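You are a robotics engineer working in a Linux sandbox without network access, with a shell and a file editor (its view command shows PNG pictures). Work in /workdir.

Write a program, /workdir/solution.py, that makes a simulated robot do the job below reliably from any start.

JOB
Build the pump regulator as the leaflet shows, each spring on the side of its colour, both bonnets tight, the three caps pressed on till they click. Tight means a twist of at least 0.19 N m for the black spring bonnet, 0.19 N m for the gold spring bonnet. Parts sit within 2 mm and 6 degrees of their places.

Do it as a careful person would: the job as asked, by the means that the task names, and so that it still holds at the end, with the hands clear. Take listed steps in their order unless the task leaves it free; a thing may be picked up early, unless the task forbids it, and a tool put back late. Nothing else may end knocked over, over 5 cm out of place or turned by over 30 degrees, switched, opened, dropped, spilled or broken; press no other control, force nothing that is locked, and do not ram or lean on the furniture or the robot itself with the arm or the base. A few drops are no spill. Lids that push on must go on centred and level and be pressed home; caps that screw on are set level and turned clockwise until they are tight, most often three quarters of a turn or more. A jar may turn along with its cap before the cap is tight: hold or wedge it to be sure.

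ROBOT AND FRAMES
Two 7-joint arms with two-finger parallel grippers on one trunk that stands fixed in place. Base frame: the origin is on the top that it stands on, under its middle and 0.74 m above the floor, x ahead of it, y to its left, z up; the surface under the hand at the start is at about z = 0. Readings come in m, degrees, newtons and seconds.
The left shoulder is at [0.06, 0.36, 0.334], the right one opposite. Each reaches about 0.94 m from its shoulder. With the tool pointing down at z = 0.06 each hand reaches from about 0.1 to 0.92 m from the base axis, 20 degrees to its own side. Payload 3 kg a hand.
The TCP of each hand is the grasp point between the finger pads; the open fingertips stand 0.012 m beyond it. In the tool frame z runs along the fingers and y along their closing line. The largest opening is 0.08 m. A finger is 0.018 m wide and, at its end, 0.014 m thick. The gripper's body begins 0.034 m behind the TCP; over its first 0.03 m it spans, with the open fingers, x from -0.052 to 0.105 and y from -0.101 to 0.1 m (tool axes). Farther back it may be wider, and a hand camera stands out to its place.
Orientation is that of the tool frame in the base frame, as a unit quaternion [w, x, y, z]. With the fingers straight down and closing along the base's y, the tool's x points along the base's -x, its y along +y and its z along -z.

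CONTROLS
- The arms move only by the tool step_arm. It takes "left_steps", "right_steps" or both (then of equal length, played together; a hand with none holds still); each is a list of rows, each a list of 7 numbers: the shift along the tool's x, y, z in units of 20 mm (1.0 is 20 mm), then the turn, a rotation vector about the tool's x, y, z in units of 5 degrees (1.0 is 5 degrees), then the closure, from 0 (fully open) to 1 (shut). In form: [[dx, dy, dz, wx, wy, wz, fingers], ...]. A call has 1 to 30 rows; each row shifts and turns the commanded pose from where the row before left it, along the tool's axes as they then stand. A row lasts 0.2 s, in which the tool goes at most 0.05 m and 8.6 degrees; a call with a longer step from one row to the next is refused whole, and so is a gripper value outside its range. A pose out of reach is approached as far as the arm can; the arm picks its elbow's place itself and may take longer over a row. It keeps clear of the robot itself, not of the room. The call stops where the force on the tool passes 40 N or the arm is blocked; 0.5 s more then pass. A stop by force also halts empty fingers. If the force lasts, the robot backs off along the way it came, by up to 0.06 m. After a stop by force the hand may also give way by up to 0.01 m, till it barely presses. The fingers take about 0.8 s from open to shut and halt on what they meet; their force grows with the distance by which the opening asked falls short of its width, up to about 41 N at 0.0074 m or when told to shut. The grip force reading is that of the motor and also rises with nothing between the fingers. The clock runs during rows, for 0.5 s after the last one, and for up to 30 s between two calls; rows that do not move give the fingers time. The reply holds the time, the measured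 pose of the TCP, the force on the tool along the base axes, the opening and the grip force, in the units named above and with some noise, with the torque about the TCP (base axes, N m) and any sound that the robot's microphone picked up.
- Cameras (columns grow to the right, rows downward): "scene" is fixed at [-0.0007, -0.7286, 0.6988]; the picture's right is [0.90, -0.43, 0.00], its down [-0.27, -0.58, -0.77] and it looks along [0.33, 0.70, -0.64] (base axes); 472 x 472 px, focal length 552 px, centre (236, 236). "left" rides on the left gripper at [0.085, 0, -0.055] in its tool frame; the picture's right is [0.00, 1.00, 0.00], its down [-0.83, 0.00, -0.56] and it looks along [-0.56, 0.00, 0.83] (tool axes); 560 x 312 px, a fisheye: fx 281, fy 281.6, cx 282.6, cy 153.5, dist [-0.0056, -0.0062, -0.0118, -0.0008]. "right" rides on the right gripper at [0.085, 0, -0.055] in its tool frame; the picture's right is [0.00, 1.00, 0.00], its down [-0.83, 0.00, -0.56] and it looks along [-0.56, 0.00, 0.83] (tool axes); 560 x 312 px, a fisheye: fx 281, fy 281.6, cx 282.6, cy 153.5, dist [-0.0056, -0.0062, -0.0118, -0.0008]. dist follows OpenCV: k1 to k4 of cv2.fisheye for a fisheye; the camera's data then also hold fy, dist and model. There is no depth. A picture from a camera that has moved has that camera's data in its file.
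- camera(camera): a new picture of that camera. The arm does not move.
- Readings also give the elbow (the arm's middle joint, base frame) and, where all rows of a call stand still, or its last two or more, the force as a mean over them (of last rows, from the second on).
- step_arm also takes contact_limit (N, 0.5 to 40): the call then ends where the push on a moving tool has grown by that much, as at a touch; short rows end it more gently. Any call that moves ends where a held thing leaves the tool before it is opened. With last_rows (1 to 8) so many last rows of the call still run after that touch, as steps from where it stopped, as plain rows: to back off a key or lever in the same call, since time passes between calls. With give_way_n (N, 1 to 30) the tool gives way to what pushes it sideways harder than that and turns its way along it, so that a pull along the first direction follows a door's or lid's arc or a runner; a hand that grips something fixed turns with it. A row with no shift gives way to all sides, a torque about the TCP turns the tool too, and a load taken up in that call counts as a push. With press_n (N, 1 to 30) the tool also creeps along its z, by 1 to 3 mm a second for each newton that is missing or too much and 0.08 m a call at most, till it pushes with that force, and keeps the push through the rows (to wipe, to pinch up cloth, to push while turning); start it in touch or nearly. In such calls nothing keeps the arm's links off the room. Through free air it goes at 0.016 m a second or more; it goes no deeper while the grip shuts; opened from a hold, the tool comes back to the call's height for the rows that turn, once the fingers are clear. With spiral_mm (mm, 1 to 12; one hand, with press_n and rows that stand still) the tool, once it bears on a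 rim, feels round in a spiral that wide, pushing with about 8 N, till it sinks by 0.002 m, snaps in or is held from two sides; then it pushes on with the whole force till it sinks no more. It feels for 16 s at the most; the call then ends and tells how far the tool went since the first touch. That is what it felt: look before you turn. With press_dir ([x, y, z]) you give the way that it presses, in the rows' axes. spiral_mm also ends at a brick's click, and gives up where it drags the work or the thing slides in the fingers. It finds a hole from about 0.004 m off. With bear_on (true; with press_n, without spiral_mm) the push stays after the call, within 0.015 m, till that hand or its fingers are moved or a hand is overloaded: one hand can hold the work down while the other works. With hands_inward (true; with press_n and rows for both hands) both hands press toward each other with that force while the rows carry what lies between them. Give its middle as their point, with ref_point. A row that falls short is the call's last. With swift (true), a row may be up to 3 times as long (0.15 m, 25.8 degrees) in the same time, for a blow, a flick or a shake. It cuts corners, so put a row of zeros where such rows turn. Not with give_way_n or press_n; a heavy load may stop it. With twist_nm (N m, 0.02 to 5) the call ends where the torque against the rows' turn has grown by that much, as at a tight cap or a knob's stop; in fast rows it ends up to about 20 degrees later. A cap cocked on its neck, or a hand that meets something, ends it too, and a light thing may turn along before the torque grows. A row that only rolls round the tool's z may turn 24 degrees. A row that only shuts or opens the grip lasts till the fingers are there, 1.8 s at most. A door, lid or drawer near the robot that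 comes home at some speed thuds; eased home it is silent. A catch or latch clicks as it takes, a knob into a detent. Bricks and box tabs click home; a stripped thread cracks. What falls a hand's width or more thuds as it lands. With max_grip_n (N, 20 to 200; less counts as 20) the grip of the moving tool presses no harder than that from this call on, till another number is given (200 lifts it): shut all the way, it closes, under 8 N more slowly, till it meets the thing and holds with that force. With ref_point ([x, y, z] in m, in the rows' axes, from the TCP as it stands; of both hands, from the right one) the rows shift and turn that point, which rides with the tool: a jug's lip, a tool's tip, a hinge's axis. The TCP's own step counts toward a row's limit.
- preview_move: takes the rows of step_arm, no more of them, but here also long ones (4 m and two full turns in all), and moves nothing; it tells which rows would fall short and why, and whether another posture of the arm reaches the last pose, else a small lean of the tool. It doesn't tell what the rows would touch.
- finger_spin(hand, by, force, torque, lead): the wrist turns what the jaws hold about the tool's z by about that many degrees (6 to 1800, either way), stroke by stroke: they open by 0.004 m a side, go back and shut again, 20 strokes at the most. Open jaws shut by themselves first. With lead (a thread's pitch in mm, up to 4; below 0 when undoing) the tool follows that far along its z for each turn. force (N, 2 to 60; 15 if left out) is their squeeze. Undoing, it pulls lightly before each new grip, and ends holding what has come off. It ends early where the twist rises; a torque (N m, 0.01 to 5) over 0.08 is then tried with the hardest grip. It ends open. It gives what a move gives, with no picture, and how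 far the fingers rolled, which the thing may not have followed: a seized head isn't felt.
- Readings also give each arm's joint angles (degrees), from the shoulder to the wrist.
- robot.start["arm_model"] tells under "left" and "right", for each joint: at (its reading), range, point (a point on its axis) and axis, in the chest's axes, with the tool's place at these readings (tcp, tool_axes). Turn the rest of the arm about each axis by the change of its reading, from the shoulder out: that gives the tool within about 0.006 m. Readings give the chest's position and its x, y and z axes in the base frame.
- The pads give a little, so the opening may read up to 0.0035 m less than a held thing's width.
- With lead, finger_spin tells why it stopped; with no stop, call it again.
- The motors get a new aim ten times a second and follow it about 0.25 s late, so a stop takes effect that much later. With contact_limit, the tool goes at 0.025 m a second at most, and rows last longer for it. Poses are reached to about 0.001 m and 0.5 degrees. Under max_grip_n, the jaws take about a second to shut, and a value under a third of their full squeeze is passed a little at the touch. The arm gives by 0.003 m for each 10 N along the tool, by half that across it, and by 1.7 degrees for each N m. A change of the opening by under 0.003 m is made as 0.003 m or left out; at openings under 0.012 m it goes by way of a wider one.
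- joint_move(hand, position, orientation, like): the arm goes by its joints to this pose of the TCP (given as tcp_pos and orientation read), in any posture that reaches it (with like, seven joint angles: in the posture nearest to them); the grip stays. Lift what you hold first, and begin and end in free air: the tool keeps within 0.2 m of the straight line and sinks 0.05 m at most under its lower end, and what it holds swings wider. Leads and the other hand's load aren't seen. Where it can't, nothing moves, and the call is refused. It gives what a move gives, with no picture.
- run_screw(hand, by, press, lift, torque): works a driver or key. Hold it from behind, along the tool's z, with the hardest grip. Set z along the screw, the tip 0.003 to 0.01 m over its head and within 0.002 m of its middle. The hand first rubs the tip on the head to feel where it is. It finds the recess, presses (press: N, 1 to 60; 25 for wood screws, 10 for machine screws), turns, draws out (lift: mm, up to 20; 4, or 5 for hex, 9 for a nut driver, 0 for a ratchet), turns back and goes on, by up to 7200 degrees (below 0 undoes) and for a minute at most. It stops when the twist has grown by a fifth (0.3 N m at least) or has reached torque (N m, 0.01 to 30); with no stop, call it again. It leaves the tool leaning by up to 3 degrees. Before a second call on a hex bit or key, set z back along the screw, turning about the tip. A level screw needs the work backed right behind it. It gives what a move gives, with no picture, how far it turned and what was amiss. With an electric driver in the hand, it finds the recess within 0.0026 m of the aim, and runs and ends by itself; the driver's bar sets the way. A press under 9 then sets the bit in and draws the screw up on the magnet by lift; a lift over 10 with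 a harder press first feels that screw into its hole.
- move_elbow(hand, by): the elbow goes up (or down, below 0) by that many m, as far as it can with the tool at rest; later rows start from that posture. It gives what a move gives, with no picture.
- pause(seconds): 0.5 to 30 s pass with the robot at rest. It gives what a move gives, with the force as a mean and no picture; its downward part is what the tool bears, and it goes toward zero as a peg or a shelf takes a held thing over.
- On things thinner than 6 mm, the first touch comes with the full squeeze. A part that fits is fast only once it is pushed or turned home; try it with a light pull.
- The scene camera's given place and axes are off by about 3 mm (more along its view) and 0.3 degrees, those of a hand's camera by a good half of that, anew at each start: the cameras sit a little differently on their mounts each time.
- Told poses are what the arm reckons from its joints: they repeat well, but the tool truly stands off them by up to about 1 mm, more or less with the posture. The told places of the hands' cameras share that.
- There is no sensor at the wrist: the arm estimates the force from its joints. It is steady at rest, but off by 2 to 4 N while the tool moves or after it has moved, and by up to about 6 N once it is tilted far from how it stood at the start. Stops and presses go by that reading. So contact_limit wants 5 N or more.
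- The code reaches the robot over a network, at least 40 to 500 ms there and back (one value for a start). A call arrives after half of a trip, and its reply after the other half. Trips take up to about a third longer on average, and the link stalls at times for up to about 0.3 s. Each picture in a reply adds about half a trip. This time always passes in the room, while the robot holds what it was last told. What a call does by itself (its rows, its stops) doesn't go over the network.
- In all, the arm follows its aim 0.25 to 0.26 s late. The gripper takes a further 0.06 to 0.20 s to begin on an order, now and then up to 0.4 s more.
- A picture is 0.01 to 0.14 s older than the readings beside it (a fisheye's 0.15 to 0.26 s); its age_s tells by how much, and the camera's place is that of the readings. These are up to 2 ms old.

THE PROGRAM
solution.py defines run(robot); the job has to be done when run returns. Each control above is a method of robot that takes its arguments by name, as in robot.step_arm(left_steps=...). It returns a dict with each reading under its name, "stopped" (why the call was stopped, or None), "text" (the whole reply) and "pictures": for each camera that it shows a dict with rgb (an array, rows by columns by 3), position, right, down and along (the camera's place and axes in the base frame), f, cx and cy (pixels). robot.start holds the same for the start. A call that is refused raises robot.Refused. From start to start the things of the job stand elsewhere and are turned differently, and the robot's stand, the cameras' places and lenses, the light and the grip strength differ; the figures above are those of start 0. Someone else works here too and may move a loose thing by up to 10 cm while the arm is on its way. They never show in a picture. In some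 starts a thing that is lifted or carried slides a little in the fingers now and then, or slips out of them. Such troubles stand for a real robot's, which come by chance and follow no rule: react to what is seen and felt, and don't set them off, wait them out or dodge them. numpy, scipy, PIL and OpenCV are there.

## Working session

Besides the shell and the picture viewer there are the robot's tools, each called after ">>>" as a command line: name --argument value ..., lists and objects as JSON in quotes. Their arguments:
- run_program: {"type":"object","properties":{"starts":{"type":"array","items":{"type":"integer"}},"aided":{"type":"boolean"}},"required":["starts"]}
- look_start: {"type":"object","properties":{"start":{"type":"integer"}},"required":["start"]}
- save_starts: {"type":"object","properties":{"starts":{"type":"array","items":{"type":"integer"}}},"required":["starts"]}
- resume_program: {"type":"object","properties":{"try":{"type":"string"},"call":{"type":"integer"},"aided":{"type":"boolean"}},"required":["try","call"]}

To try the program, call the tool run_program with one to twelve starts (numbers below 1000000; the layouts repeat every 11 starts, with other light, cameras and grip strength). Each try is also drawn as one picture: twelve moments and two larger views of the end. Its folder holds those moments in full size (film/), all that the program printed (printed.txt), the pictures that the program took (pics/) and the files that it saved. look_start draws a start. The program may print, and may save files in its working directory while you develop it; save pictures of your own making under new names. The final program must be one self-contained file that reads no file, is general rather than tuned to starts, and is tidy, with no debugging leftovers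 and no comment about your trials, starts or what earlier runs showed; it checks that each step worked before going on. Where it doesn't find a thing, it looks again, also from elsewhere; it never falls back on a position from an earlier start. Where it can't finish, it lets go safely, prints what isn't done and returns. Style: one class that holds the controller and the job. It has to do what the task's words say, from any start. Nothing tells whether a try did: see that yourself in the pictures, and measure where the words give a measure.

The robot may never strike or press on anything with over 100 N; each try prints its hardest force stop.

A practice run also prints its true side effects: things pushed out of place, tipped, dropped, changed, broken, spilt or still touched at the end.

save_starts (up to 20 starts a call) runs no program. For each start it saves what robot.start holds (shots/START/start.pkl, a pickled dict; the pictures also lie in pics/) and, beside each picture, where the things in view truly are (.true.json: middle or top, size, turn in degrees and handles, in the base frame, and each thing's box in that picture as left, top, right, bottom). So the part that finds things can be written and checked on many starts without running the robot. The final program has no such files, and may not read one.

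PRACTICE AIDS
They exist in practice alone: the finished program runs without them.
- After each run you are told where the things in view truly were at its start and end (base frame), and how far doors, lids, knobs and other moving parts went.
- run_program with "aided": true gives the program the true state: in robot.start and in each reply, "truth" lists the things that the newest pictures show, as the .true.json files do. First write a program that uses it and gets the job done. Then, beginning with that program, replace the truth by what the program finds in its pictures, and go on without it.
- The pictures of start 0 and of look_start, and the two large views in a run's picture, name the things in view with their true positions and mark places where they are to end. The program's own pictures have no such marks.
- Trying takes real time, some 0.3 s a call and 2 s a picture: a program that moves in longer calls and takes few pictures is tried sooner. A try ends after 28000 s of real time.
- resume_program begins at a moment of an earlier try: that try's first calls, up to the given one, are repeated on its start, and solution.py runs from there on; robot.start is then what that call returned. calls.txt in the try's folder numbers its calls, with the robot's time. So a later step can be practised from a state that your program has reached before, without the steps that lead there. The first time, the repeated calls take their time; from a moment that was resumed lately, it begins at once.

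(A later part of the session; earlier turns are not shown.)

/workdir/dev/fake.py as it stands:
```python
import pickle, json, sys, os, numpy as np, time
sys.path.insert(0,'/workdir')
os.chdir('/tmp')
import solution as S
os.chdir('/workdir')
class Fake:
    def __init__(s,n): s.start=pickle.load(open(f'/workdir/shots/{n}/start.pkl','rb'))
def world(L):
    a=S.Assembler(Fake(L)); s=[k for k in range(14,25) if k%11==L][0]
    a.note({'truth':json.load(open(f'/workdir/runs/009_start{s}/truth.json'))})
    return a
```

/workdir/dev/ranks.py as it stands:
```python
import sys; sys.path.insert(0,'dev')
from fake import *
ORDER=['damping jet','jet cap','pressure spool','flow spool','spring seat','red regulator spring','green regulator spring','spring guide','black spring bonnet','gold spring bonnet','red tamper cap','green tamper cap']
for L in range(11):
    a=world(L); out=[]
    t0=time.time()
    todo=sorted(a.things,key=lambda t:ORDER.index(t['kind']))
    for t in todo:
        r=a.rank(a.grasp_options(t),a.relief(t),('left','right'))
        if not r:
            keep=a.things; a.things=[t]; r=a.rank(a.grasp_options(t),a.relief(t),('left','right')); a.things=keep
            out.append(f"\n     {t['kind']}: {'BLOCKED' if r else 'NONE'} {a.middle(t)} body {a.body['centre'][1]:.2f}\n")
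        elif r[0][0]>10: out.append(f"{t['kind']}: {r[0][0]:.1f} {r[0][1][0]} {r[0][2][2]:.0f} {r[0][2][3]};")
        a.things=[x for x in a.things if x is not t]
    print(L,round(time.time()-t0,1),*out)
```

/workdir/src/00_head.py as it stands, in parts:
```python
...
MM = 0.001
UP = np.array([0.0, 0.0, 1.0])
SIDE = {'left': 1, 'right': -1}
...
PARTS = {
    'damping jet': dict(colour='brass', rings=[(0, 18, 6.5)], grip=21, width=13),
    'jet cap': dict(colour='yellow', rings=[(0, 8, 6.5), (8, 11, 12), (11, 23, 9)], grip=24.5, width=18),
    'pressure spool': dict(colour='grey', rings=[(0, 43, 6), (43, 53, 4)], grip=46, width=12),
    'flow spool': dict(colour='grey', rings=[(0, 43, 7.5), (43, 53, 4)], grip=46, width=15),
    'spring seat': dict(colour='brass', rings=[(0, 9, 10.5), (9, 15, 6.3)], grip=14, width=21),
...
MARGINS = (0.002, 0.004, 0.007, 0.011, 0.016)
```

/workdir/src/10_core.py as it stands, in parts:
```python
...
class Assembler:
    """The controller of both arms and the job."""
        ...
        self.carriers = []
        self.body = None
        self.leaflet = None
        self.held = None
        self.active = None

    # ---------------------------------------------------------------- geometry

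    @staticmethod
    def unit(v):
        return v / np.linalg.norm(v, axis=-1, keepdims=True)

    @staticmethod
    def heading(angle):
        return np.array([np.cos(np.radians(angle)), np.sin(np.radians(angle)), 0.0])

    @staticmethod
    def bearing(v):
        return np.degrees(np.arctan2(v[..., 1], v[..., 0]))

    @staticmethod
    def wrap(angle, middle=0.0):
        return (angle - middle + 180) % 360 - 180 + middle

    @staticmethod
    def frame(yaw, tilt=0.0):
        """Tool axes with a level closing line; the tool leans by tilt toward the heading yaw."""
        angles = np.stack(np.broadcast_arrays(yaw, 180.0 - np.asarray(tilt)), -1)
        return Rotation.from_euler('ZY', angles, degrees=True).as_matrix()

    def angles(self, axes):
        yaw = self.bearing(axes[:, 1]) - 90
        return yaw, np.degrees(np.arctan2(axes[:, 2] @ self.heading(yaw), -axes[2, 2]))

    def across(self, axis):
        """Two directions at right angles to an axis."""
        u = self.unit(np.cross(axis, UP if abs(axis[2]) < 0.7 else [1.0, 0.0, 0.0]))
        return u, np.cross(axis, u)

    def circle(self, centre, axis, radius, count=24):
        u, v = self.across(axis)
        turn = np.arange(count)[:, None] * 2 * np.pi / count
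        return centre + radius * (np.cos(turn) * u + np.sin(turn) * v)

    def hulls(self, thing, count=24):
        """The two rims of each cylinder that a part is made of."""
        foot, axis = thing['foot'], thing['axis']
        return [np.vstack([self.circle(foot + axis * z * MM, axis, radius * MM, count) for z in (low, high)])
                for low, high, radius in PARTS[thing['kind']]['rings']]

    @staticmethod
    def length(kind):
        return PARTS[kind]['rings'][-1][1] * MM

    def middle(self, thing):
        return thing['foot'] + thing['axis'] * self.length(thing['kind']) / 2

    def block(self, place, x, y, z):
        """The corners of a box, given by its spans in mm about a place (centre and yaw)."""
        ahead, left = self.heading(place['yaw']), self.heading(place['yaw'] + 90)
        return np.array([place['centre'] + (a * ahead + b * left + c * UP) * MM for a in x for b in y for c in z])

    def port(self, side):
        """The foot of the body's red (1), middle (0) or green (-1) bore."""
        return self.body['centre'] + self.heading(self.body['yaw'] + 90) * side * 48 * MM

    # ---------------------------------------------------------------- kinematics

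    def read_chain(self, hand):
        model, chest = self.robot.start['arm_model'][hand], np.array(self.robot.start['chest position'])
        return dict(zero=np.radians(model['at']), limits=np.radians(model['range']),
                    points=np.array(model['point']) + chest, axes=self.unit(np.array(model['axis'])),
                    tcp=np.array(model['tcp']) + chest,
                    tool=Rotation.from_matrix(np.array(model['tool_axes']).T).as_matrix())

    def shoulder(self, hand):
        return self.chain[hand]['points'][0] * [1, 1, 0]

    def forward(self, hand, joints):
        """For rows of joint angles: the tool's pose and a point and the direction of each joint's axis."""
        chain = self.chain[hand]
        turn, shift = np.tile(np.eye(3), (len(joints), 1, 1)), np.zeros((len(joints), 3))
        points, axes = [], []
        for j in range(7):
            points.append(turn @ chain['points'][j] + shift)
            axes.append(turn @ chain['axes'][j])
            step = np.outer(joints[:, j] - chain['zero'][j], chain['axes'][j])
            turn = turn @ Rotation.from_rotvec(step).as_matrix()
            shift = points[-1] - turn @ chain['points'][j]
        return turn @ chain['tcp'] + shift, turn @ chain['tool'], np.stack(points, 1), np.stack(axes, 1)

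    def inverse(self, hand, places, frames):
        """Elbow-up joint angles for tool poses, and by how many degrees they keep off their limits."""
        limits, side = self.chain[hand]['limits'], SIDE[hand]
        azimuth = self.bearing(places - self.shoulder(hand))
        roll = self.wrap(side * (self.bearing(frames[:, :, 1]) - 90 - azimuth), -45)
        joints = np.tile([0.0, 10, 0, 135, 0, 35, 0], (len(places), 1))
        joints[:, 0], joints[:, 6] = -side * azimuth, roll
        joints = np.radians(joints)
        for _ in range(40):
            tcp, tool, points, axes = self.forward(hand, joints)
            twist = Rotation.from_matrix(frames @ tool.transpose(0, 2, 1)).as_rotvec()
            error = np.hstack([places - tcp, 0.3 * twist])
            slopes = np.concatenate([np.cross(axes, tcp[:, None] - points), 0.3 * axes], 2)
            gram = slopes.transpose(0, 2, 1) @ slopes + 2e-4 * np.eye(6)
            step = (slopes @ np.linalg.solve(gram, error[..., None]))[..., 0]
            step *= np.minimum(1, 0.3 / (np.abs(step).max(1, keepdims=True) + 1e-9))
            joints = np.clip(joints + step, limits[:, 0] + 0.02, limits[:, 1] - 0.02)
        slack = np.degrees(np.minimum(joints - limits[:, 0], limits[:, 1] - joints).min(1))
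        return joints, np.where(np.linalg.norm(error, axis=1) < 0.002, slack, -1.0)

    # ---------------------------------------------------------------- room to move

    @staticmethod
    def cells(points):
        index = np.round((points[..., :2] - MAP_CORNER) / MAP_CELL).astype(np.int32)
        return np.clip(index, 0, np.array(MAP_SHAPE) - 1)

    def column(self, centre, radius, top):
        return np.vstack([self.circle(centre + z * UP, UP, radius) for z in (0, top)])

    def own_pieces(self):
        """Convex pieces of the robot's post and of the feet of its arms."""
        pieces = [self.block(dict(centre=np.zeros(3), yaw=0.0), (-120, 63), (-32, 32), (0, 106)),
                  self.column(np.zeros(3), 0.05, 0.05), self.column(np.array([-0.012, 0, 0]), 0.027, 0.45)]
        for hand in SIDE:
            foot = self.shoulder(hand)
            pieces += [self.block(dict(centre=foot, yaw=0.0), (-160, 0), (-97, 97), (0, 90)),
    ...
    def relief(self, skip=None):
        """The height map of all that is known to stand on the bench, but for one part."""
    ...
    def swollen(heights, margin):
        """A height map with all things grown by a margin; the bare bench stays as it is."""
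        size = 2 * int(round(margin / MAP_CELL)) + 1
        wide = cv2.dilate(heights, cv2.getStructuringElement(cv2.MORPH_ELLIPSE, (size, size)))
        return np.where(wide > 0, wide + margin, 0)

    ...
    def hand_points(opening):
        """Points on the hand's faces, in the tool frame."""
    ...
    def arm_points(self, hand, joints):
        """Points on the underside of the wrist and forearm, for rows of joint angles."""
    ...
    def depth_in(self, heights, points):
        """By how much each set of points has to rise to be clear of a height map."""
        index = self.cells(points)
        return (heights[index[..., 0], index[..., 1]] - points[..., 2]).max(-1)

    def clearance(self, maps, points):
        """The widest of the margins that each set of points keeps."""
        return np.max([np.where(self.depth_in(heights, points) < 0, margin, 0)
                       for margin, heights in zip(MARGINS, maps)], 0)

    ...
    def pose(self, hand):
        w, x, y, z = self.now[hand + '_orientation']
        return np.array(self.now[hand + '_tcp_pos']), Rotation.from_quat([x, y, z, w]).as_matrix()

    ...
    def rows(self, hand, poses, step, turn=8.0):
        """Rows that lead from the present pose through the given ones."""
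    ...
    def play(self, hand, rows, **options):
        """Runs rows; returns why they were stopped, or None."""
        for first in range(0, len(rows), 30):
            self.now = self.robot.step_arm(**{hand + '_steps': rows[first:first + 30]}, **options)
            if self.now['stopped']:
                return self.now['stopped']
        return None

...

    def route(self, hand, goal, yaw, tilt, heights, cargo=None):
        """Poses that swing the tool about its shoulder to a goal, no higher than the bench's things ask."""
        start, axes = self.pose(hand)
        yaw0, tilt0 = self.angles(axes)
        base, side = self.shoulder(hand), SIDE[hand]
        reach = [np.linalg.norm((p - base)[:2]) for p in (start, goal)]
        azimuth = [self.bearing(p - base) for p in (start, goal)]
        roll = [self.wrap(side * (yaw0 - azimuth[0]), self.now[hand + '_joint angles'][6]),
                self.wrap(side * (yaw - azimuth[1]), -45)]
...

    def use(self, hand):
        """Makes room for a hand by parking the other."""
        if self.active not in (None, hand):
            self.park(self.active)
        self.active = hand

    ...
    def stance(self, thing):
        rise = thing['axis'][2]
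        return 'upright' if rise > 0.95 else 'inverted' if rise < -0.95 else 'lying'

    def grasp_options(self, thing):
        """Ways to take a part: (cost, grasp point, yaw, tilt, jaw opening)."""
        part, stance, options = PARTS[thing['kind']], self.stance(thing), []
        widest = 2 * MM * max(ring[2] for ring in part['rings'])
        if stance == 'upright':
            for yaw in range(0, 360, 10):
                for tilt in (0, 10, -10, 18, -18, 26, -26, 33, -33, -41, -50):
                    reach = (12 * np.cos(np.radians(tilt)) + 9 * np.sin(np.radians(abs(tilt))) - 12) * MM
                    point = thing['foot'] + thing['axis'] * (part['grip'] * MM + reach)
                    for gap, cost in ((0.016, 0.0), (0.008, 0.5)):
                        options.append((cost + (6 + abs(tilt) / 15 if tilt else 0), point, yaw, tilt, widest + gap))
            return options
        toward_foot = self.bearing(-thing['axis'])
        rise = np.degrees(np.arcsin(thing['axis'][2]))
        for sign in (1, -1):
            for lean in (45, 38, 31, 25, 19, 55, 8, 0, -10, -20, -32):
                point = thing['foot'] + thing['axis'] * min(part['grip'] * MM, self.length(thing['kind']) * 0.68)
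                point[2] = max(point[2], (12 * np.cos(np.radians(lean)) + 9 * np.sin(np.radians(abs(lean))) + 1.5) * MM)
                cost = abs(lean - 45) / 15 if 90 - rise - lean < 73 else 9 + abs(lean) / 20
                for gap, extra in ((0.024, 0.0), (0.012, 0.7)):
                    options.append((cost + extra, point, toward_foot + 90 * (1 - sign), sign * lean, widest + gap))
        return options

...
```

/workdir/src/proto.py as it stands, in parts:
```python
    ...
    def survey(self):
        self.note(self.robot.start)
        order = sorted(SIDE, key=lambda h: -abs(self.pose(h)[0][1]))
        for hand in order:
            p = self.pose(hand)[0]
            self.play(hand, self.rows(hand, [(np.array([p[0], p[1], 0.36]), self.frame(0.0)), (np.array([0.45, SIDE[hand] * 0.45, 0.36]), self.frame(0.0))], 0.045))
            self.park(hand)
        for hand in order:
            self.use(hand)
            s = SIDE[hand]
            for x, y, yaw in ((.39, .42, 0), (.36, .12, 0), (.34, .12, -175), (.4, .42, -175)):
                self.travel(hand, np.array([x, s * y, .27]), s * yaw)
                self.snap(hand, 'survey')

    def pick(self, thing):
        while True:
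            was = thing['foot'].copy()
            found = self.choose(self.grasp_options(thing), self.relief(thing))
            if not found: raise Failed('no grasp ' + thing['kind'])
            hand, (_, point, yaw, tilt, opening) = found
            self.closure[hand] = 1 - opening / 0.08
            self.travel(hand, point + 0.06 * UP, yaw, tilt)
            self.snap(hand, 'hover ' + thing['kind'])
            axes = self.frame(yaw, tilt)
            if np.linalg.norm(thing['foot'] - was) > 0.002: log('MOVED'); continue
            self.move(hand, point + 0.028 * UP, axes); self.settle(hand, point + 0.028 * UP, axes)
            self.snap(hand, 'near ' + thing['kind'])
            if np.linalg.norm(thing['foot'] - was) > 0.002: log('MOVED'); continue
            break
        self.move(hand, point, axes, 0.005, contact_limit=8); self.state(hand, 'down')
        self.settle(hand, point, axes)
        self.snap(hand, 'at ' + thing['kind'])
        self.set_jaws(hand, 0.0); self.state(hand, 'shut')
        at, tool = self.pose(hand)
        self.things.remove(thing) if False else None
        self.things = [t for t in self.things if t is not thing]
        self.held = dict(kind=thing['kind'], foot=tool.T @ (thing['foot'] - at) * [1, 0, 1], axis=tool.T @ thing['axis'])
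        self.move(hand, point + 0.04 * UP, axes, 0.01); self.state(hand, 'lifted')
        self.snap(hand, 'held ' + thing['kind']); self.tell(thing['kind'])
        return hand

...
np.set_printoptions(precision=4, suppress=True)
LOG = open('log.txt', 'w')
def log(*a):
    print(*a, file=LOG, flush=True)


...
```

```bash
cd /workdir; python3 - <<'E'
p='src/10_core.py'; s=open(p).read()
old=s[s.index('    @staticmethod\n    def frame('):s.index('    def across')]
s=s.replace(old,'''    @staticmethod
    def frame(yaw, tilt=0.0, roll=0.0):
        """Tool axes: leaning by tilt toward the heading yaw, and rolled about that heading."""
        angles = np.stack(np.broadcast_arrays(yaw, roll, 180.0 - np.asarray(tilt)), -1)
        return Rotation.from_euler('ZXY', angles, degrees=True).as_matrix()

    def angles(self, axes):
        yaw, roll, pitch = Rotation.from_matrix(axes).as_euler('ZXY', degrees=True).T
        return yaw, self.wrap(180 - pitch), roll

''')
old=s[s.index('    def route('):s.index('    def use(')]
s=s.replace(old,'''    def route(self, hand, goal, goal_axes):
        """Poses that swing the tool about its shoulder to a goal, no higher than the bench's things ask."""
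        start, axes = self.pose(hand)
        yaw, tilt, roll = np.transpose([self.angles(axes), self.angles(goal_axes)])
        base, side = self.shoulder(hand), SIDE[hand]
        reach = [np.linalg.norm((p - base)[:2]) for p in (start, goal)]
        azimuth = np.array([self.bearing(p - base) for p in (start, goal)])
        wrist = self.wrap(side * (yaw - azimuth), np.array([self.now[hand + '_joint angles'][6], -45]))
        count = int(min(22, max(np.linalg.norm(goal - start) / 0.045, np.ptp(wrist) / 16,
                                np.ptp(azimuth) / 8, np.ptp(tilt) / 8))) + 1
        share = np.linspace(0, 1, 3 * count + 1)
        swing, radius, wrist, tilt, roll, level = (np.interp(share, (0, 1), ends) for ends in
                                                   (azimuth, reach, wrist, tilt, roll, (start[2], goal[2])))
        if count > 4:
            radius = np.maximum(radius, np.interp(share, (0, 0.2, 0.8, 1), (reach[0], 0.31, 0.31, reach[1])))
        places = base + radius[:, None] * np.array([self.heading(a) for a in swing])
        frames = self.frame(swing + side * wrist, tilt, roll)
        points = self.hand_points(max(self.opening(hand), 0.08 * (1 - self.closure[hand])))
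        if self.held:
            points = np.vstack([points, *self.hulls(self.held)])
        wide = self.swollen(self.relief(), 0.016)
        cloud = places[:, None] + points @ frames.transpose(0, 2, 1)
        need = np.maximum(level, self.depth_in(np.maximum(wide, np.minimum(self.own_maps[-1], 0.15)), cloud) + 0.008)
        need = np.max([np.pad(need, 3, 'edge')[k:k + len(need)] for k in range(7)], 0)
        places[:, 2] = np.minimum(np.maximum.accumulate(need), np.maximum.accumulate(need[::-1])[::-1])
        places, frames = places[::3], frames[::3]
        joints, _ = self.inverse(hand, places, frames)
        places[:, 2] += max(0.0, self.depth_in(wide, self.arm_points(hand, joints)).max())
        return list(zip(places, frames)) + [(goal, goal_axes)]

    def reachable(self, hand, poses):
        try:
            reply = self.robot.preview_move(**{hand + '_steps': self.rows(hand, poses, 9.0, 179.0)})
        except self.robot.Refused:
            return False
        log('   preview', len(poses), reply['text'][:330].replace('\\n', ' ')) if 'fall short' in reply['text'] else None
        return not any('fall short' in key for key in reply)

    def travel(self, hand, goal, axes):
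        """Takes the tool to a pose in free air."""
        poses = self.route(hand, goal, axes)
        stop = self.play(hand, self.rows(hand, poses, 0.03 if self.held else 0.045))
        miss = np.linalg.norm(self.pose(hand)[0] - goal)
        log('travel', hand, goal, np.round(self.angles(axes)), 'top', round(max(p[2] for p, _ in poses), 3), 'miss', round(miss, 4), stop, self.now[hand + '_joint angles'])
        return stop is None and miss < 0.012

    def park(self, hand):
        side = SIDE[hand]
        self.travel(hand, np.array([0.3, side * 0.72, 0.3]), self.frame(side * 30.0))

''')
old=s[s.index('    def grasp_options('):]
s=s.replace(old,'''    @staticmethod
    def tip_reach(lean):
        """How far the corner of a leaning finger stands beyond the grasp point."""
        return (12 * np.cos(np.radians(lean)) + 9 * np.sin(np.radians(abs(lean)))) * MM

    def grasp_options(self, thing):
        """Ways to take a part: (cost, grasp point, (yaw, tilt, roll), jaw opening)."""
        if self.stance(thing) == 'lying':
            return self.side_grasps(thing) + self.end_grasps(thing)
        part, options = PARTS[thing['kind']], []
        widest = 2 * MM * max(ring[2] for ring in part['rings'])
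        if self.stance(thing) == 'upright':
            tips = thing['foot'] + thing['axis'] * (part['grip'] - 12) * MM
            tilts = {tilt: 0 if tilt == 0 else 4 + abs(tilt) / 12 for tilt in (0, 10, -10, 18, -18, 26, -26, 33, -33, -41, -50)}
        else:
            low, high, _ = max(part['rings'], key=lambda ring: ring[2])
            tips = thing['foot'] + thing['axis'] * min(high - 1.5, low + 16) * MM
            tilts = {33: 0, 27: 2, -48: 0, -42: 2, 0: 12}
        for yaw in range(0, 360, 10):
            for tilt, cost in tilts.items():
                for shift in (0, 0.004, -0.004):
                    point = tips + UP * self.tip_reach(tilt) + shift * self.heading(yaw)
                    for gap, extra in ((0.016, 0.0), (0.008, 0.7)):
                        options.append((cost + extra + 300 * abs(shift), point, (yaw, tilt, 0), widest + gap))
        return options

    def side_grasps(self, thing):
        """Grasps across a lying part; those that let it be stood up cost least."""
        part, length, options = PARTS[thing['kind']], self.length(thing['kind']), []
        widest = 2 * MM * max(ring[2] for ring in part['rings'])
        best = max(0.017, min(part['grip'] * MM - 0.004, length * 0.68))
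        stations = {best: 0.0, **({length * 0.5: 1.5, length * 0.3: 3.0} if length > 0.03 else {})}
        for gap, extra in ((0.024, 0.0), (0.012, 0.7)):
            points = self.hand_points(widest + gap)
            fingers = points[points[:, 2] > -0.01]
            for sign, lean, roll in ((s, l, r) for s in (1, -1) for r in (0, 8, -8, 15, -15, 22, -22)
                                     for l in (50, 45, 39, 33, 27, 20, 10, 0, -10, -20, -32)):
                angles = (self.bearing(-sign * thing['axis']), sign * lean, roll)
                axes = self.frame(*angles)
                back = self.frame(angles[0], 0, roll)[:, 2]
                for station, cost in stations.items():
                    point = thing['foot'] + thing['axis'] * station
                    rise = max(0.0, 0.002 - (point[2] + (fingers @ axes[2]).min())) / -back[2]
                    stands = station + (points @ axes.T @ thing['axis']).min() > -0.008 and lean > 15
                    if rise < self.tip_reach(lean) - 0.0035:
                        cost += extra + abs(roll) / 8 + (abs(lean - 40) / 15 if stands else 9 + abs(lean) / 20)
                        options.append((cost, point - rise * back, angles, widest + gap))
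        return options

    def end_grasps(self, thing):
        """Grasps from end to end of a lying part, good for carrying it elsewhere."""
        rings = PARTS[thing['kind']]['rings']
        span, tips = rings[-1][1] * MM, 0.002
        if span > 0.074:
            span, tips = rings[-1][0] * MM, self.middle(thing)[2] + (rings[-1][2] + 1.5) * MM
        centre = (thing['foot'] + thing['axis'] * span / 2) * [1, 1, 0]
        return [(13 + abs(tilt) / 10, centre + UP * (tips + self.tip_reach(tilt)),
                 (self.bearing(thing['axis']) + turn, tilt, 0), min(0.08, span + 0.014))
                for turn in (90, -90) for tilt in (0, 10, -10, 20, -20, -30)]

    def rank(self, options, heights, hands=tuple(SIDE)):
        """Yields (cost, hand, option) for those that keep clear of all things and are in reach, the best first."""
        maps = [self.swollen(heights, margin) for margin in MARGINS]
        options, waiting = sorted(options, key=lambda option: option[0]), []
        for first in range(0, len(options), 300):
            waiting = sorted(waiting + self.rate(options[first:first + 300], maps, hands), key=lambda entry: entry[0])
            bound = options[first + 300][0] + 4 if first + 300 < len(options) else np.inf
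            while waiting and waiting[0][0] <= bound:
                yield waiting.pop(0)

    def rate(self, options, maps, hands):
        places = np.array([option[1] for option in options])
        frames = self.frame(*np.transpose([option[2] for option in options]))
        openings = np.array([option[3] for option in options])
        room, own_room = np.zeros((2, len(options)))
        for opening in set(openings):
            chosen = openings == opening
            cloud = places[chosen, None] + self.hand_points(opening) @ frames[chosen].transpose(0, 2, 1)
            room[chosen], own_room[chosen] = self.clearance(maps, cloud), self.clearance(self.own_maps, cloud)
        free, rated = np.flatnonzero((room > 0) & (own_room > 0)), []
        for hand in hands if len(free) else ():
            joints, slack = self.inverse(hand, places[free], frames[free])
            slack = np.minimum(slack, self.inverse(hand, places[free] + 0.06 * UP, frames[free])[1])
            links = self.arm_points(hand, joints)
            crowding = (self.own[tuple(np.moveaxis(self.cells(links), -1, 0))] > links[..., 2]).mean(1)
            for k, spare, arm, crowded in zip(free, slack, self.clearance(maps, links), crowding):
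                if spare > 0 and arm > 0.005:
                    cost = options[k][0] + 0.016 / room[k] + 0.016 / arm + 0.016 / own_room[k]
                    cost += 12 / (min(spare, 30) + 2) + 30 * crowded + (0.5 if hand != self.active else 0)
                    rated.append((cost, hand, options[k]))
                    OWN[hand, id(options[k])] = (own_room[k], round(crowded, 3), round(spare))
        return rated

    def choose(self, options, heights, hands=tuple(SIDE), hover=0.06):
        """The best option that the robot confirms, as (hand, point, axes, opening); or None."""
        refused = []
        for cost, hand, option in self.rank(options, heights, hands):
            _, point, angles, opening = option
            if any(hand == h and np.abs(self.wrap(np.subtract(angles, a))).max() < 5
                   and np.linalg.norm(point - p) < 0.02 for h, p, a in refused):
                continue
            self.use(hand)
            axes = self.frame(*angles)
            log('  try', round(cost, 1), hand, point, np.round(angles), opening, OWN[hand, id(option)])
            if self.reachable(hand, self.route(hand, point + hover * UP, axes) + [(point, axes)]):
                log('chosen', 'after', len(refused))
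                return hand, point, axes, opening
            refused.append((hand, point, angles))
            if len(refused) > 60:
                break
        return None
''')
open(p,'w').write(s)
p='src/proto.py'; s=open(p).read()
s=s.replace("s * y, .27]), s * yaw)","s * y, .27]), self.frame(s * yaw))")
s=s.replace("""            hand, (_, point, yaw, tilt, opening) = found
""","""            hand, point, axes, opening = found
""").replace("self.travel(hand, point + 0.06 * UP, yaw, tilt)","self.travel(hand, point + 0.06 * UP, axes)").replace("""            axes = self.frame(yaw, tilt)
            if np""","            if np")
s=s.replace("LOG = open","OWN = {}\nLOG = open")
open(p,'w').write(s)
p='dev/ranks.py'; s=open(p).read()
s=s.replace("r=a.rank(a.grasp_options(t),a.relief(t),('left','right'))","r=list(itertools.islice(a.rank(a.grasp_options(t),a.relief(t)),1))").replace("import sys;","import sys,itertools;").replace("{r[0][2][2]:.0f} {r[0][2][3]}","{np.round(r[0][2][2])}")
open(p,'w').write(s)
E
cat src/00_head.py src/10_core.py src/proto.py > solution.py; python3 dev/ranks.py
```

```text
0 4.8 damping jet: 15.0 l [  0 -33   0]; green tamper cap: 11.2 l [180 -10   0];
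1 4.7 spring seat: 13.1 r [130  33   0]; gold spring bonnet: 17.4 l [168.   0.   0.];
2 7.0 damping jet: 12.1 r [180   0   0]; jet cap: 10.7 r [160  18   0]; green regulator spring: 11.4 l [ 50 -33   0]; red tamper cap: 11.6 r [130  26   0]; green tamper cap: 11.7 r [180 -10   0];
3 4.2 jet cap: 10.6 r [190  26   0];
4 5.4 spring guide: 11.7 r [180 -10   0]; gold spring bonnet: 13.3 r [137.   0.   0.]; red tamper cap: 16.9 r [ 90 -10   0];
5 4.2 gold spring bonnet: 10.4 l [-112.  -39.  -15.]; green tamper cap: 16.9 l [270 -10   0];
6 6.0 damping jet: 14.2 r [140 -41   0]; spring guide: 10.3 l [210  18   0]; gold spring bonnet: 18.2 r [157.   0.   0.]; green tamper cap: 11.9 r [200  33   0];
7 5.7 damping jet: 14.8 l [280 -33   0]; jet cap: 17.6 l [ 40 -50   0]; black spring bonnet: 17.8 l [156.   0.   0.]; gold spring bonnet: 14.6 r [158.   0.   0.];
8 4.9 spring seat: 12.4 l [ 20 -10   0]; black spring bonnet: 18.3 r [-14. -10.   0.];
9 4.6 damping jet: 10.9 l [0 0 0]; spring guide: 11.2 r [ 90 -10   0];
10 4.7 green regulator spring: 10.7 r [260 -26   0];
```

```bash
cd /workdir; cat > src/exp1.py <<'E'

ORDER=['damping jet','jet cap','pressure spool','flow spool','spring seat','red regulator spring','green regulator spring','spring guide','black spring bonnet','gold spring bonnet','red tamper cap','green tamper cap']
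def run(robot):
    a = Assembler(robot)
    a.survey()
    for t in sorted(a.things, key=lambda t: ORDER.index(t['kind'])):
        m = a.middle(t)
        if m[0] < 0.21:
            log('=====', t['kind'], m)
            f = a.choose(a.grasp_options(t), a.relief(t))
            log('RESULT', t['kind'], m, f is not None)
            if f:
                hand, point, axes, opening = f
                a.travel(hand, a.port(0) + [0, 0, 0.2], a.frame(0.0))
        a.things = [x for x in a.things if x is not t]
E
cat src/00_head.py src/10_core.py src/proto.py src/exp1.py > solution.py
```

```text
(no output)
```

>>> run_program --starts '[0,1,2,5,7]' --aided true

```text
start 0: the program ran to its end; ended at 99 s after 50 calls; force stops 0; side effects: none; picture: runs/012_start0/film.png
truly, at the start (base frame, m): pressure spool middle [0.358, -0.251, 0.033], turned -116.0 degrees; red regulator spring middle [0.407, -0.116, 0.018], turned -119.0 degrees; spring guide middle [0.38, -0.009, 0.011], turned 116.0 degrees; spring seat middle [0.384, -0.433, 0.008], turned -42.0 degrees; green regulator spring middle [0.345, 0.261, 0.018], turned -58.0 degrees; spring guide middle [0.511, 0.268, 0.011], turned -91.0 degrees; black spring bonnet middle [0.281, -0.265, 0.018], turned -162.0 degrees; red tamper cap middle [0.283, 0.082, 0.009], turned 28.0 degrees; gold spring bonnet middle [0.208, 0.021, 0.019], turned 168.0 degrees; green tamper cap middle [0.257, -0.073, 0.009], turned -119.0 degrees; jet cap middle [0.304, 0.132, 0.012], turned 30.0 degrees; left spool carrier middle [0.336, -0.295, 0.009], turned -116.0 degrees; regulator leaflet middle [0.578, -0.131, 0.133], turned -92.0 degrees
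truly, at the end (base frame, m): pressure spool middle [0.358, -0.251, 0.033], turned -116.0 degrees; spring seat middle [0.068, -0.114, 0.008], turned -164.0 degrees; red regulator spring middle [0.407, -0.116, 0.018], turned -119.0 degrees; spring guide middle [0.38, -0.009, 0.011], turned 116.0 degrees; spring seat middle [0.384, -0.433, 0.008], turned -42.0 degrees; green regulator spring middle [0.345, 0.261, 0.018], turned -58.0 degrees; spring guide middle [0.511, 0.268, 0.011], turned -91.0 degrees; damping jet middle [0.087, -0.01, 0.009], turned 144.0 degrees; black spring bonnet middle [0.281, -0.265, 0.018], turned -162.0 degrees; red tamper cap middle [0.283, 0.082, 0.009], turned 28.0 degrees; gold spring bonnet middle [0.208, 0.021, 0.019], turned 168.0 degrees; green tamper cap middle [0.257, -0.073, 0.009], turned -119.0 degrees; jet cap middle [0.304, 0.132, 0.012], turned 30.0 degrees; regulator leaflet middle [0.578, -0.131, 0.133], turned -92.0 degrees; left spool carrier middle [0.336, -0.295, 0.009], turned -116.0 degrees; right spool carrier middle [0.23, 0.17, 0.009], turned -90.0 degrees

start 1: the program ran to its end; ended at 125 s after 58 calls; force stops 0; side effects: none; picture: runs/012_start1/film.png
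truly, at the start (base frame, m): pressure spool middle [0.254, -0.275, 0.033], turned -102.0 degrees; spring seat middle [0.089, 0.244, 0.008], turned 95.0 degrees; red regulator spring middle [0.09, -0.102, 0.018], turned -136.0 degrees; spring guide middle [0.137, -0.095, 0.011], turned -70.0 degrees; flow spool middle [0.385, -0.065, 0.027], turned 112.0 degrees; spring seat middle [0.371, -0.368, 0.008], turned 28.0 degrees; green regulator spring middle [0.311, 0.34, 0.018], turned -76.0 degrees; spring guide middle [0.249, -0.165, 0.011], turned -31.0 degrees; damping jet middle [0.222, -0.125, 0.009], turned -103.0 degrees; black spring bonnet middle [0.485, -0.312, 0.017], turned -33.0 degrees; red tamper cap middle [0.093, 0.165, 0.009], turned 47.0 degrees; gold spring bonnet middle [0.245, -0.017, 0.019], turned 78.0 degrees; green tamper cap middle [0.102, -0.209, 0.009], turned 111.0 degrees; jet cap middle [0.165, 0.067, 0.012], turned -22.0 degrees; regulator leaflet middle [0.534, -0.001, 0.133], turned -92.0 degrees
truly, at the end (base frame, m): pressure spool middle [0.254, -0.275, 0.033], turned -102.0 degrees; spring seat middle [0.089, 0.244, 0.008], turned 95.0 degrees; red regulator spring middle [0.09, -0.102, 0.018], turned -136.0 degrees; spring guide middle [0.137, -0.095, 0.011], turned -70.0 degrees; flow spool middle [0.385, -0.065, 0.027], turned 112.0 degrees; spring seat middle [0.371, -0.368, 0.008], turned 28.0 degrees; green regulator spring middle [0.311, 0.34, 0.018], turned -76.0 degrees; spring guide middle [0.249, -0.165, 0.011], turned -31.0 degrees; damping jet middle [0.222, -0.125, 0.009], turned -103.0 degrees; black spring bonnet middle [0.485, -0.312, 0.017], turned -33.0 degrees; red tamper cap middle [0.093, 0.165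, 0.009], turned 47.0 degrees; gold spring bonnet middle [0.245, -0.017, 0.019], turned 78.0 degrees; green tamper cap middle [0.102, -0.209, 0.009], turned 111.0 degrees; jet cap middle [0.165, 0.067, 0.012], turned -22.0 degrees; regulator leaflet middle [0.534, -0.001, 0.133], turned -92.0 degrees; right spool carrier middle [0.23, 0.17, 0.009], turned -90.0 degrees

start 2: the program ran to its end; ended at 108 s after 46 calls; force stops 0; side effects: none; picture: runs/012_start2/film.png
truly, at the start (base frame, m): pressure spool middle [0.23, -0.06, 0.033], turned -90.0 degrees; spring seat middle [0.088, 0.141, 0.008], turned 130.0 degrees; red regulator spring middle [0.285, -0.186, 0.018], turned -39.0 degrees; spring guide middle [0.425, -0.199, 0.011], turned 77.0 degrees; flow spool middle [0.084, 0.208, 0.027], turned -162.0 degrees; spring seat middle [0.205, 0.194, 0.008], turned -112.0 degrees; green regulator spring middle [0.198, 0.535, 0.018], turned 116.0 degrees; spring guide middle [0.382, 0.195, 0.011], turned 126.0 degrees; damping jet middle [0.263, 0.042, 0.009], turned 145.0 degrees; black spring bonnet middle [0.328, -0.052, 0.017], turned -137.0 degrees; red tamper cap middle [0.023, 0.205, 0.009], turned 101.0 degrees; gold spring bonnet middle [0.411, 0.423, 0.019], turned -17.0 degrees; green tamper cap middle [0.256, 0.193, 0.009], turned 107.0 degrees; jet cap middle [0.133, 0.244, 0.012], turned -94.0 degrees; regulator leaflet middle [0.564, 0.136, 0.133], turned -92.0 degrees; right spool carrier middle [0.23, 0.37, 0.009], turned -90.0 degrees
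truly, at the end (base frame, m): pressure spool middle [0.23, -0.06, 0.033], turned -90.0 degrees; spring seat middle [0.088, 0.141, 0.008], turned 130.0 degrees; red regulator spring middle [0.285, -0.186, 0.018], turned -39.0 degrees; spring guide middle [0.425, -0.199, 0.011], turned 77.0 degrees; flow spool middle [0.084, 0.208, 0.027], turned -162.0 degrees; spring seat middle [0.205, 0.194, 0.008], turned -112.0 degrees; green regulator spring middle [0.198, 0.535, 0.018], turned 116.0 degrees; spring guide middle [0.382, 0.195, 0.011], turned 126.0 degrees; damping jet middle [0.263, 0.042, 0.009], turned 145.0 degrees; black spring bonnet middle [0.328, -0.052, 0.017], turned -137.0 degrees; red tamper cap middle [0.023, 0.205, 0.009], turned 101.0 degrees; gold spring bonnet middle [0.411, 0.423, 0.019], turned -17.0 degrees; green tamper cap middle [0.256, 0.193, 0.009], turned 107.0 degrees; jet cap middle [0.133, 0.244, 0.012], turned -94.0 degrees; regulator leaflet middle [0.564, 0.136, 0.133], turned -92.0 degrees; left spool carrier middle [0.23, -0.11, 0.009], turned -90.0 degrees

start 5: the program ran to its end; ended at 104 s after 49 calls; force stops 0; side effects: none; picture: runs/012_start5/film.png
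truly, at the start (base frame, m): pressure spool middle [0.098, -0.094, 0.033], turned -92.0 degrees; spring seat middle [0.212, 0.038, 0.008], turned 122.0 degrees; red regulator spring middle [0.208, 0.094, 0.018], turned -122.0 degrees; spring guide middle [0.246, -0.24, 0.011], turned -9.0 degrees; flow spool middle [0.434, 0.412, 0.027], turned -11.0 degrees; spring seat middle [0.02, -0.116, 0.008], turned -58.0 degrees; green regulator spring middle [0.052, 0.199, 0.018], turned 143.0 degrees; spring guide middle [0.129, 0.032, 0.011], turned 46.0 degrees; damping jet middle [0.068, 0.116, 0.009], turned 5.0 degrees; black spring bonnet middle [0.446, -0.382, 0.017], turned 49.0 degrees; red tamper cap middle [0.377, 0.358, 0.009], turned -30.0 degrees; gold spring bonnet middle [0.363, 0.21, 0.019], turned -112.0 degrees; green tamper cap middle [0.319, -0.093, 0.009], turned -54.0 degrees; jet cap middle [0.389, 0.004, 0.012], turned -16.0 degrees; regulator leaflet middle [0.568, 0.018, 0.133], turned -89.0 degrees
truly, at the end (base frame, m): pressure spool middle [0.098, -0.094, 0.033], turned -92.0 degrees; spring seat middle [0.212, 0.038, 0.008], turned 122.0 degrees; red regulator spring middle [0.208, 0.094, 0.018], turned -122.0 degrees; spring guide middle [0.246, -0.24, 0.011], turned -9.0 degrees; flow spool middle [0.434, 0.412, 0.027], turned -11.0 degrees; spring seat middle [0.02, -0.116, 0.008], turned -58.0 degrees; green regulator spring middle [0.052, 0.199, 0.018], turned 143.0 degrees; spring guide middle [0.129, 0.032, 0.011], turned 46.0 degrees; damping jet middle [0.068, 0.116, 0.009], turned 5.0 degrees; black spring bonnet middle [0.446, -0.382, 0.017], turned 49.0 degrees; red tamper cap middle [0.377, 0.358, 0.009], turned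 -30.0 degrees; gold spring bonnet middle [0.363, 0.21, 0.019], turned -112.0 degrees; green tamper cap middle [0.319, -0.093, 0.009], turned -54.0 degrees; jet cap middle [0.389, 0.004, 0.012], turned -16.0 degrees; regulator leaflet middle [0.568, 0.018, 0.133], turned -89.0 degrees; right spool carrier middle [0.23, 0.27, 0.009], turned -90.0 degrees

start 7: the program ran to its end; ended at 116 s after 42 calls; force stops 0; side effects: none; picture: runs/012_start7/film.png
truly, at the start (base frame, m): pressure spool middle [0.209, -0.016, 0.033], turned -86.0 degrees; spring seat middle [0.419, 0.396, 0.008], turned -8.0 degrees; red regulator spring middle [0.428, 0.023, 0.018], turned 9.0 degrees; spring guide middle [0.312, -0.173, 0.011], turned 123.0 degrees; flow spool middle [0.383, 0.268, 0.027], turned 20.0 degrees; spring seat middle [0.242, 0.085, 0.008], turned -138.0 degrees; green regulator spring middle [0.261, 0.174, 0.018], turned 70.0 degrees; spring guide middle [0.183, 0.05, 0.011], turned -18.0 degrees; damping jet middle [0.315, 0.008, 0.009], turned 29.0 degrees; black spring bonnet middle [0.133, -0.067, 0.017], turned 66.0 degrees; red tamper cap middle [0.401, 0.345, 0.009], turned 13.0 degrees; gold spring bonnet middle [0.087, 0.155, 0.019], turned 158.0 degrees; green tamper cap middle [0.411, 0.154, 0.009], turned 113.0 degrees; regulator leaflet middle [0.574, 0.056, 0.133], turned -88.0 degrees; right spool carrier middle [0.23, 0.37, 0.009], turned -90.0 degrees
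truly, at the end (base frame, m): pressure spool middle [0.209, -0.016, 0.033], turned -86.0 degrees; spring seat middle [0.419, 0.396, 0.008], turned -8.0 degrees; red regulator spring middle [0.428, 0.023, 0.018], turned 9.0 degrees; spring guide middle [0.312, -0.173, 0.011], turned 123.0 degrees; flow spool middle [0.383, 0.268, 0.027], turned 20.0 degrees; spring seat middle [0.242, 0.085, 0.008], turned -138.0 degrees; green regulator spring middle [0.261, 0.174, 0.018], turned 70.0 degrees; spring guide middle [0.183, 0.05, 0.011], turned -18.0 degrees; damping jet middle [0.315, 0.008, 0.009], turned 29.0 degrees; black spring bonnet middle [0.133, -0.067, 0.017], turned 66.0 degrees; red tamper cap middle [0.401, 0.345, 0.009], turned 13.0 degrees; gold spring bonnet middle [0.087, 0.155, 0.019], turned 158.0 degrees; green tamper cap middle [0.411, 0.154, 0.009], turned 113.0 degrees; jet cap middle [0.146, 0.433, 0.012], turned 106.0 degrees; regulator leaflet middle [0.574, 0.056, 0.133], turned -88.0 degrees; left spool carrier middle [0.213, -0.066, 0.009], turned -86.0 degrees
```

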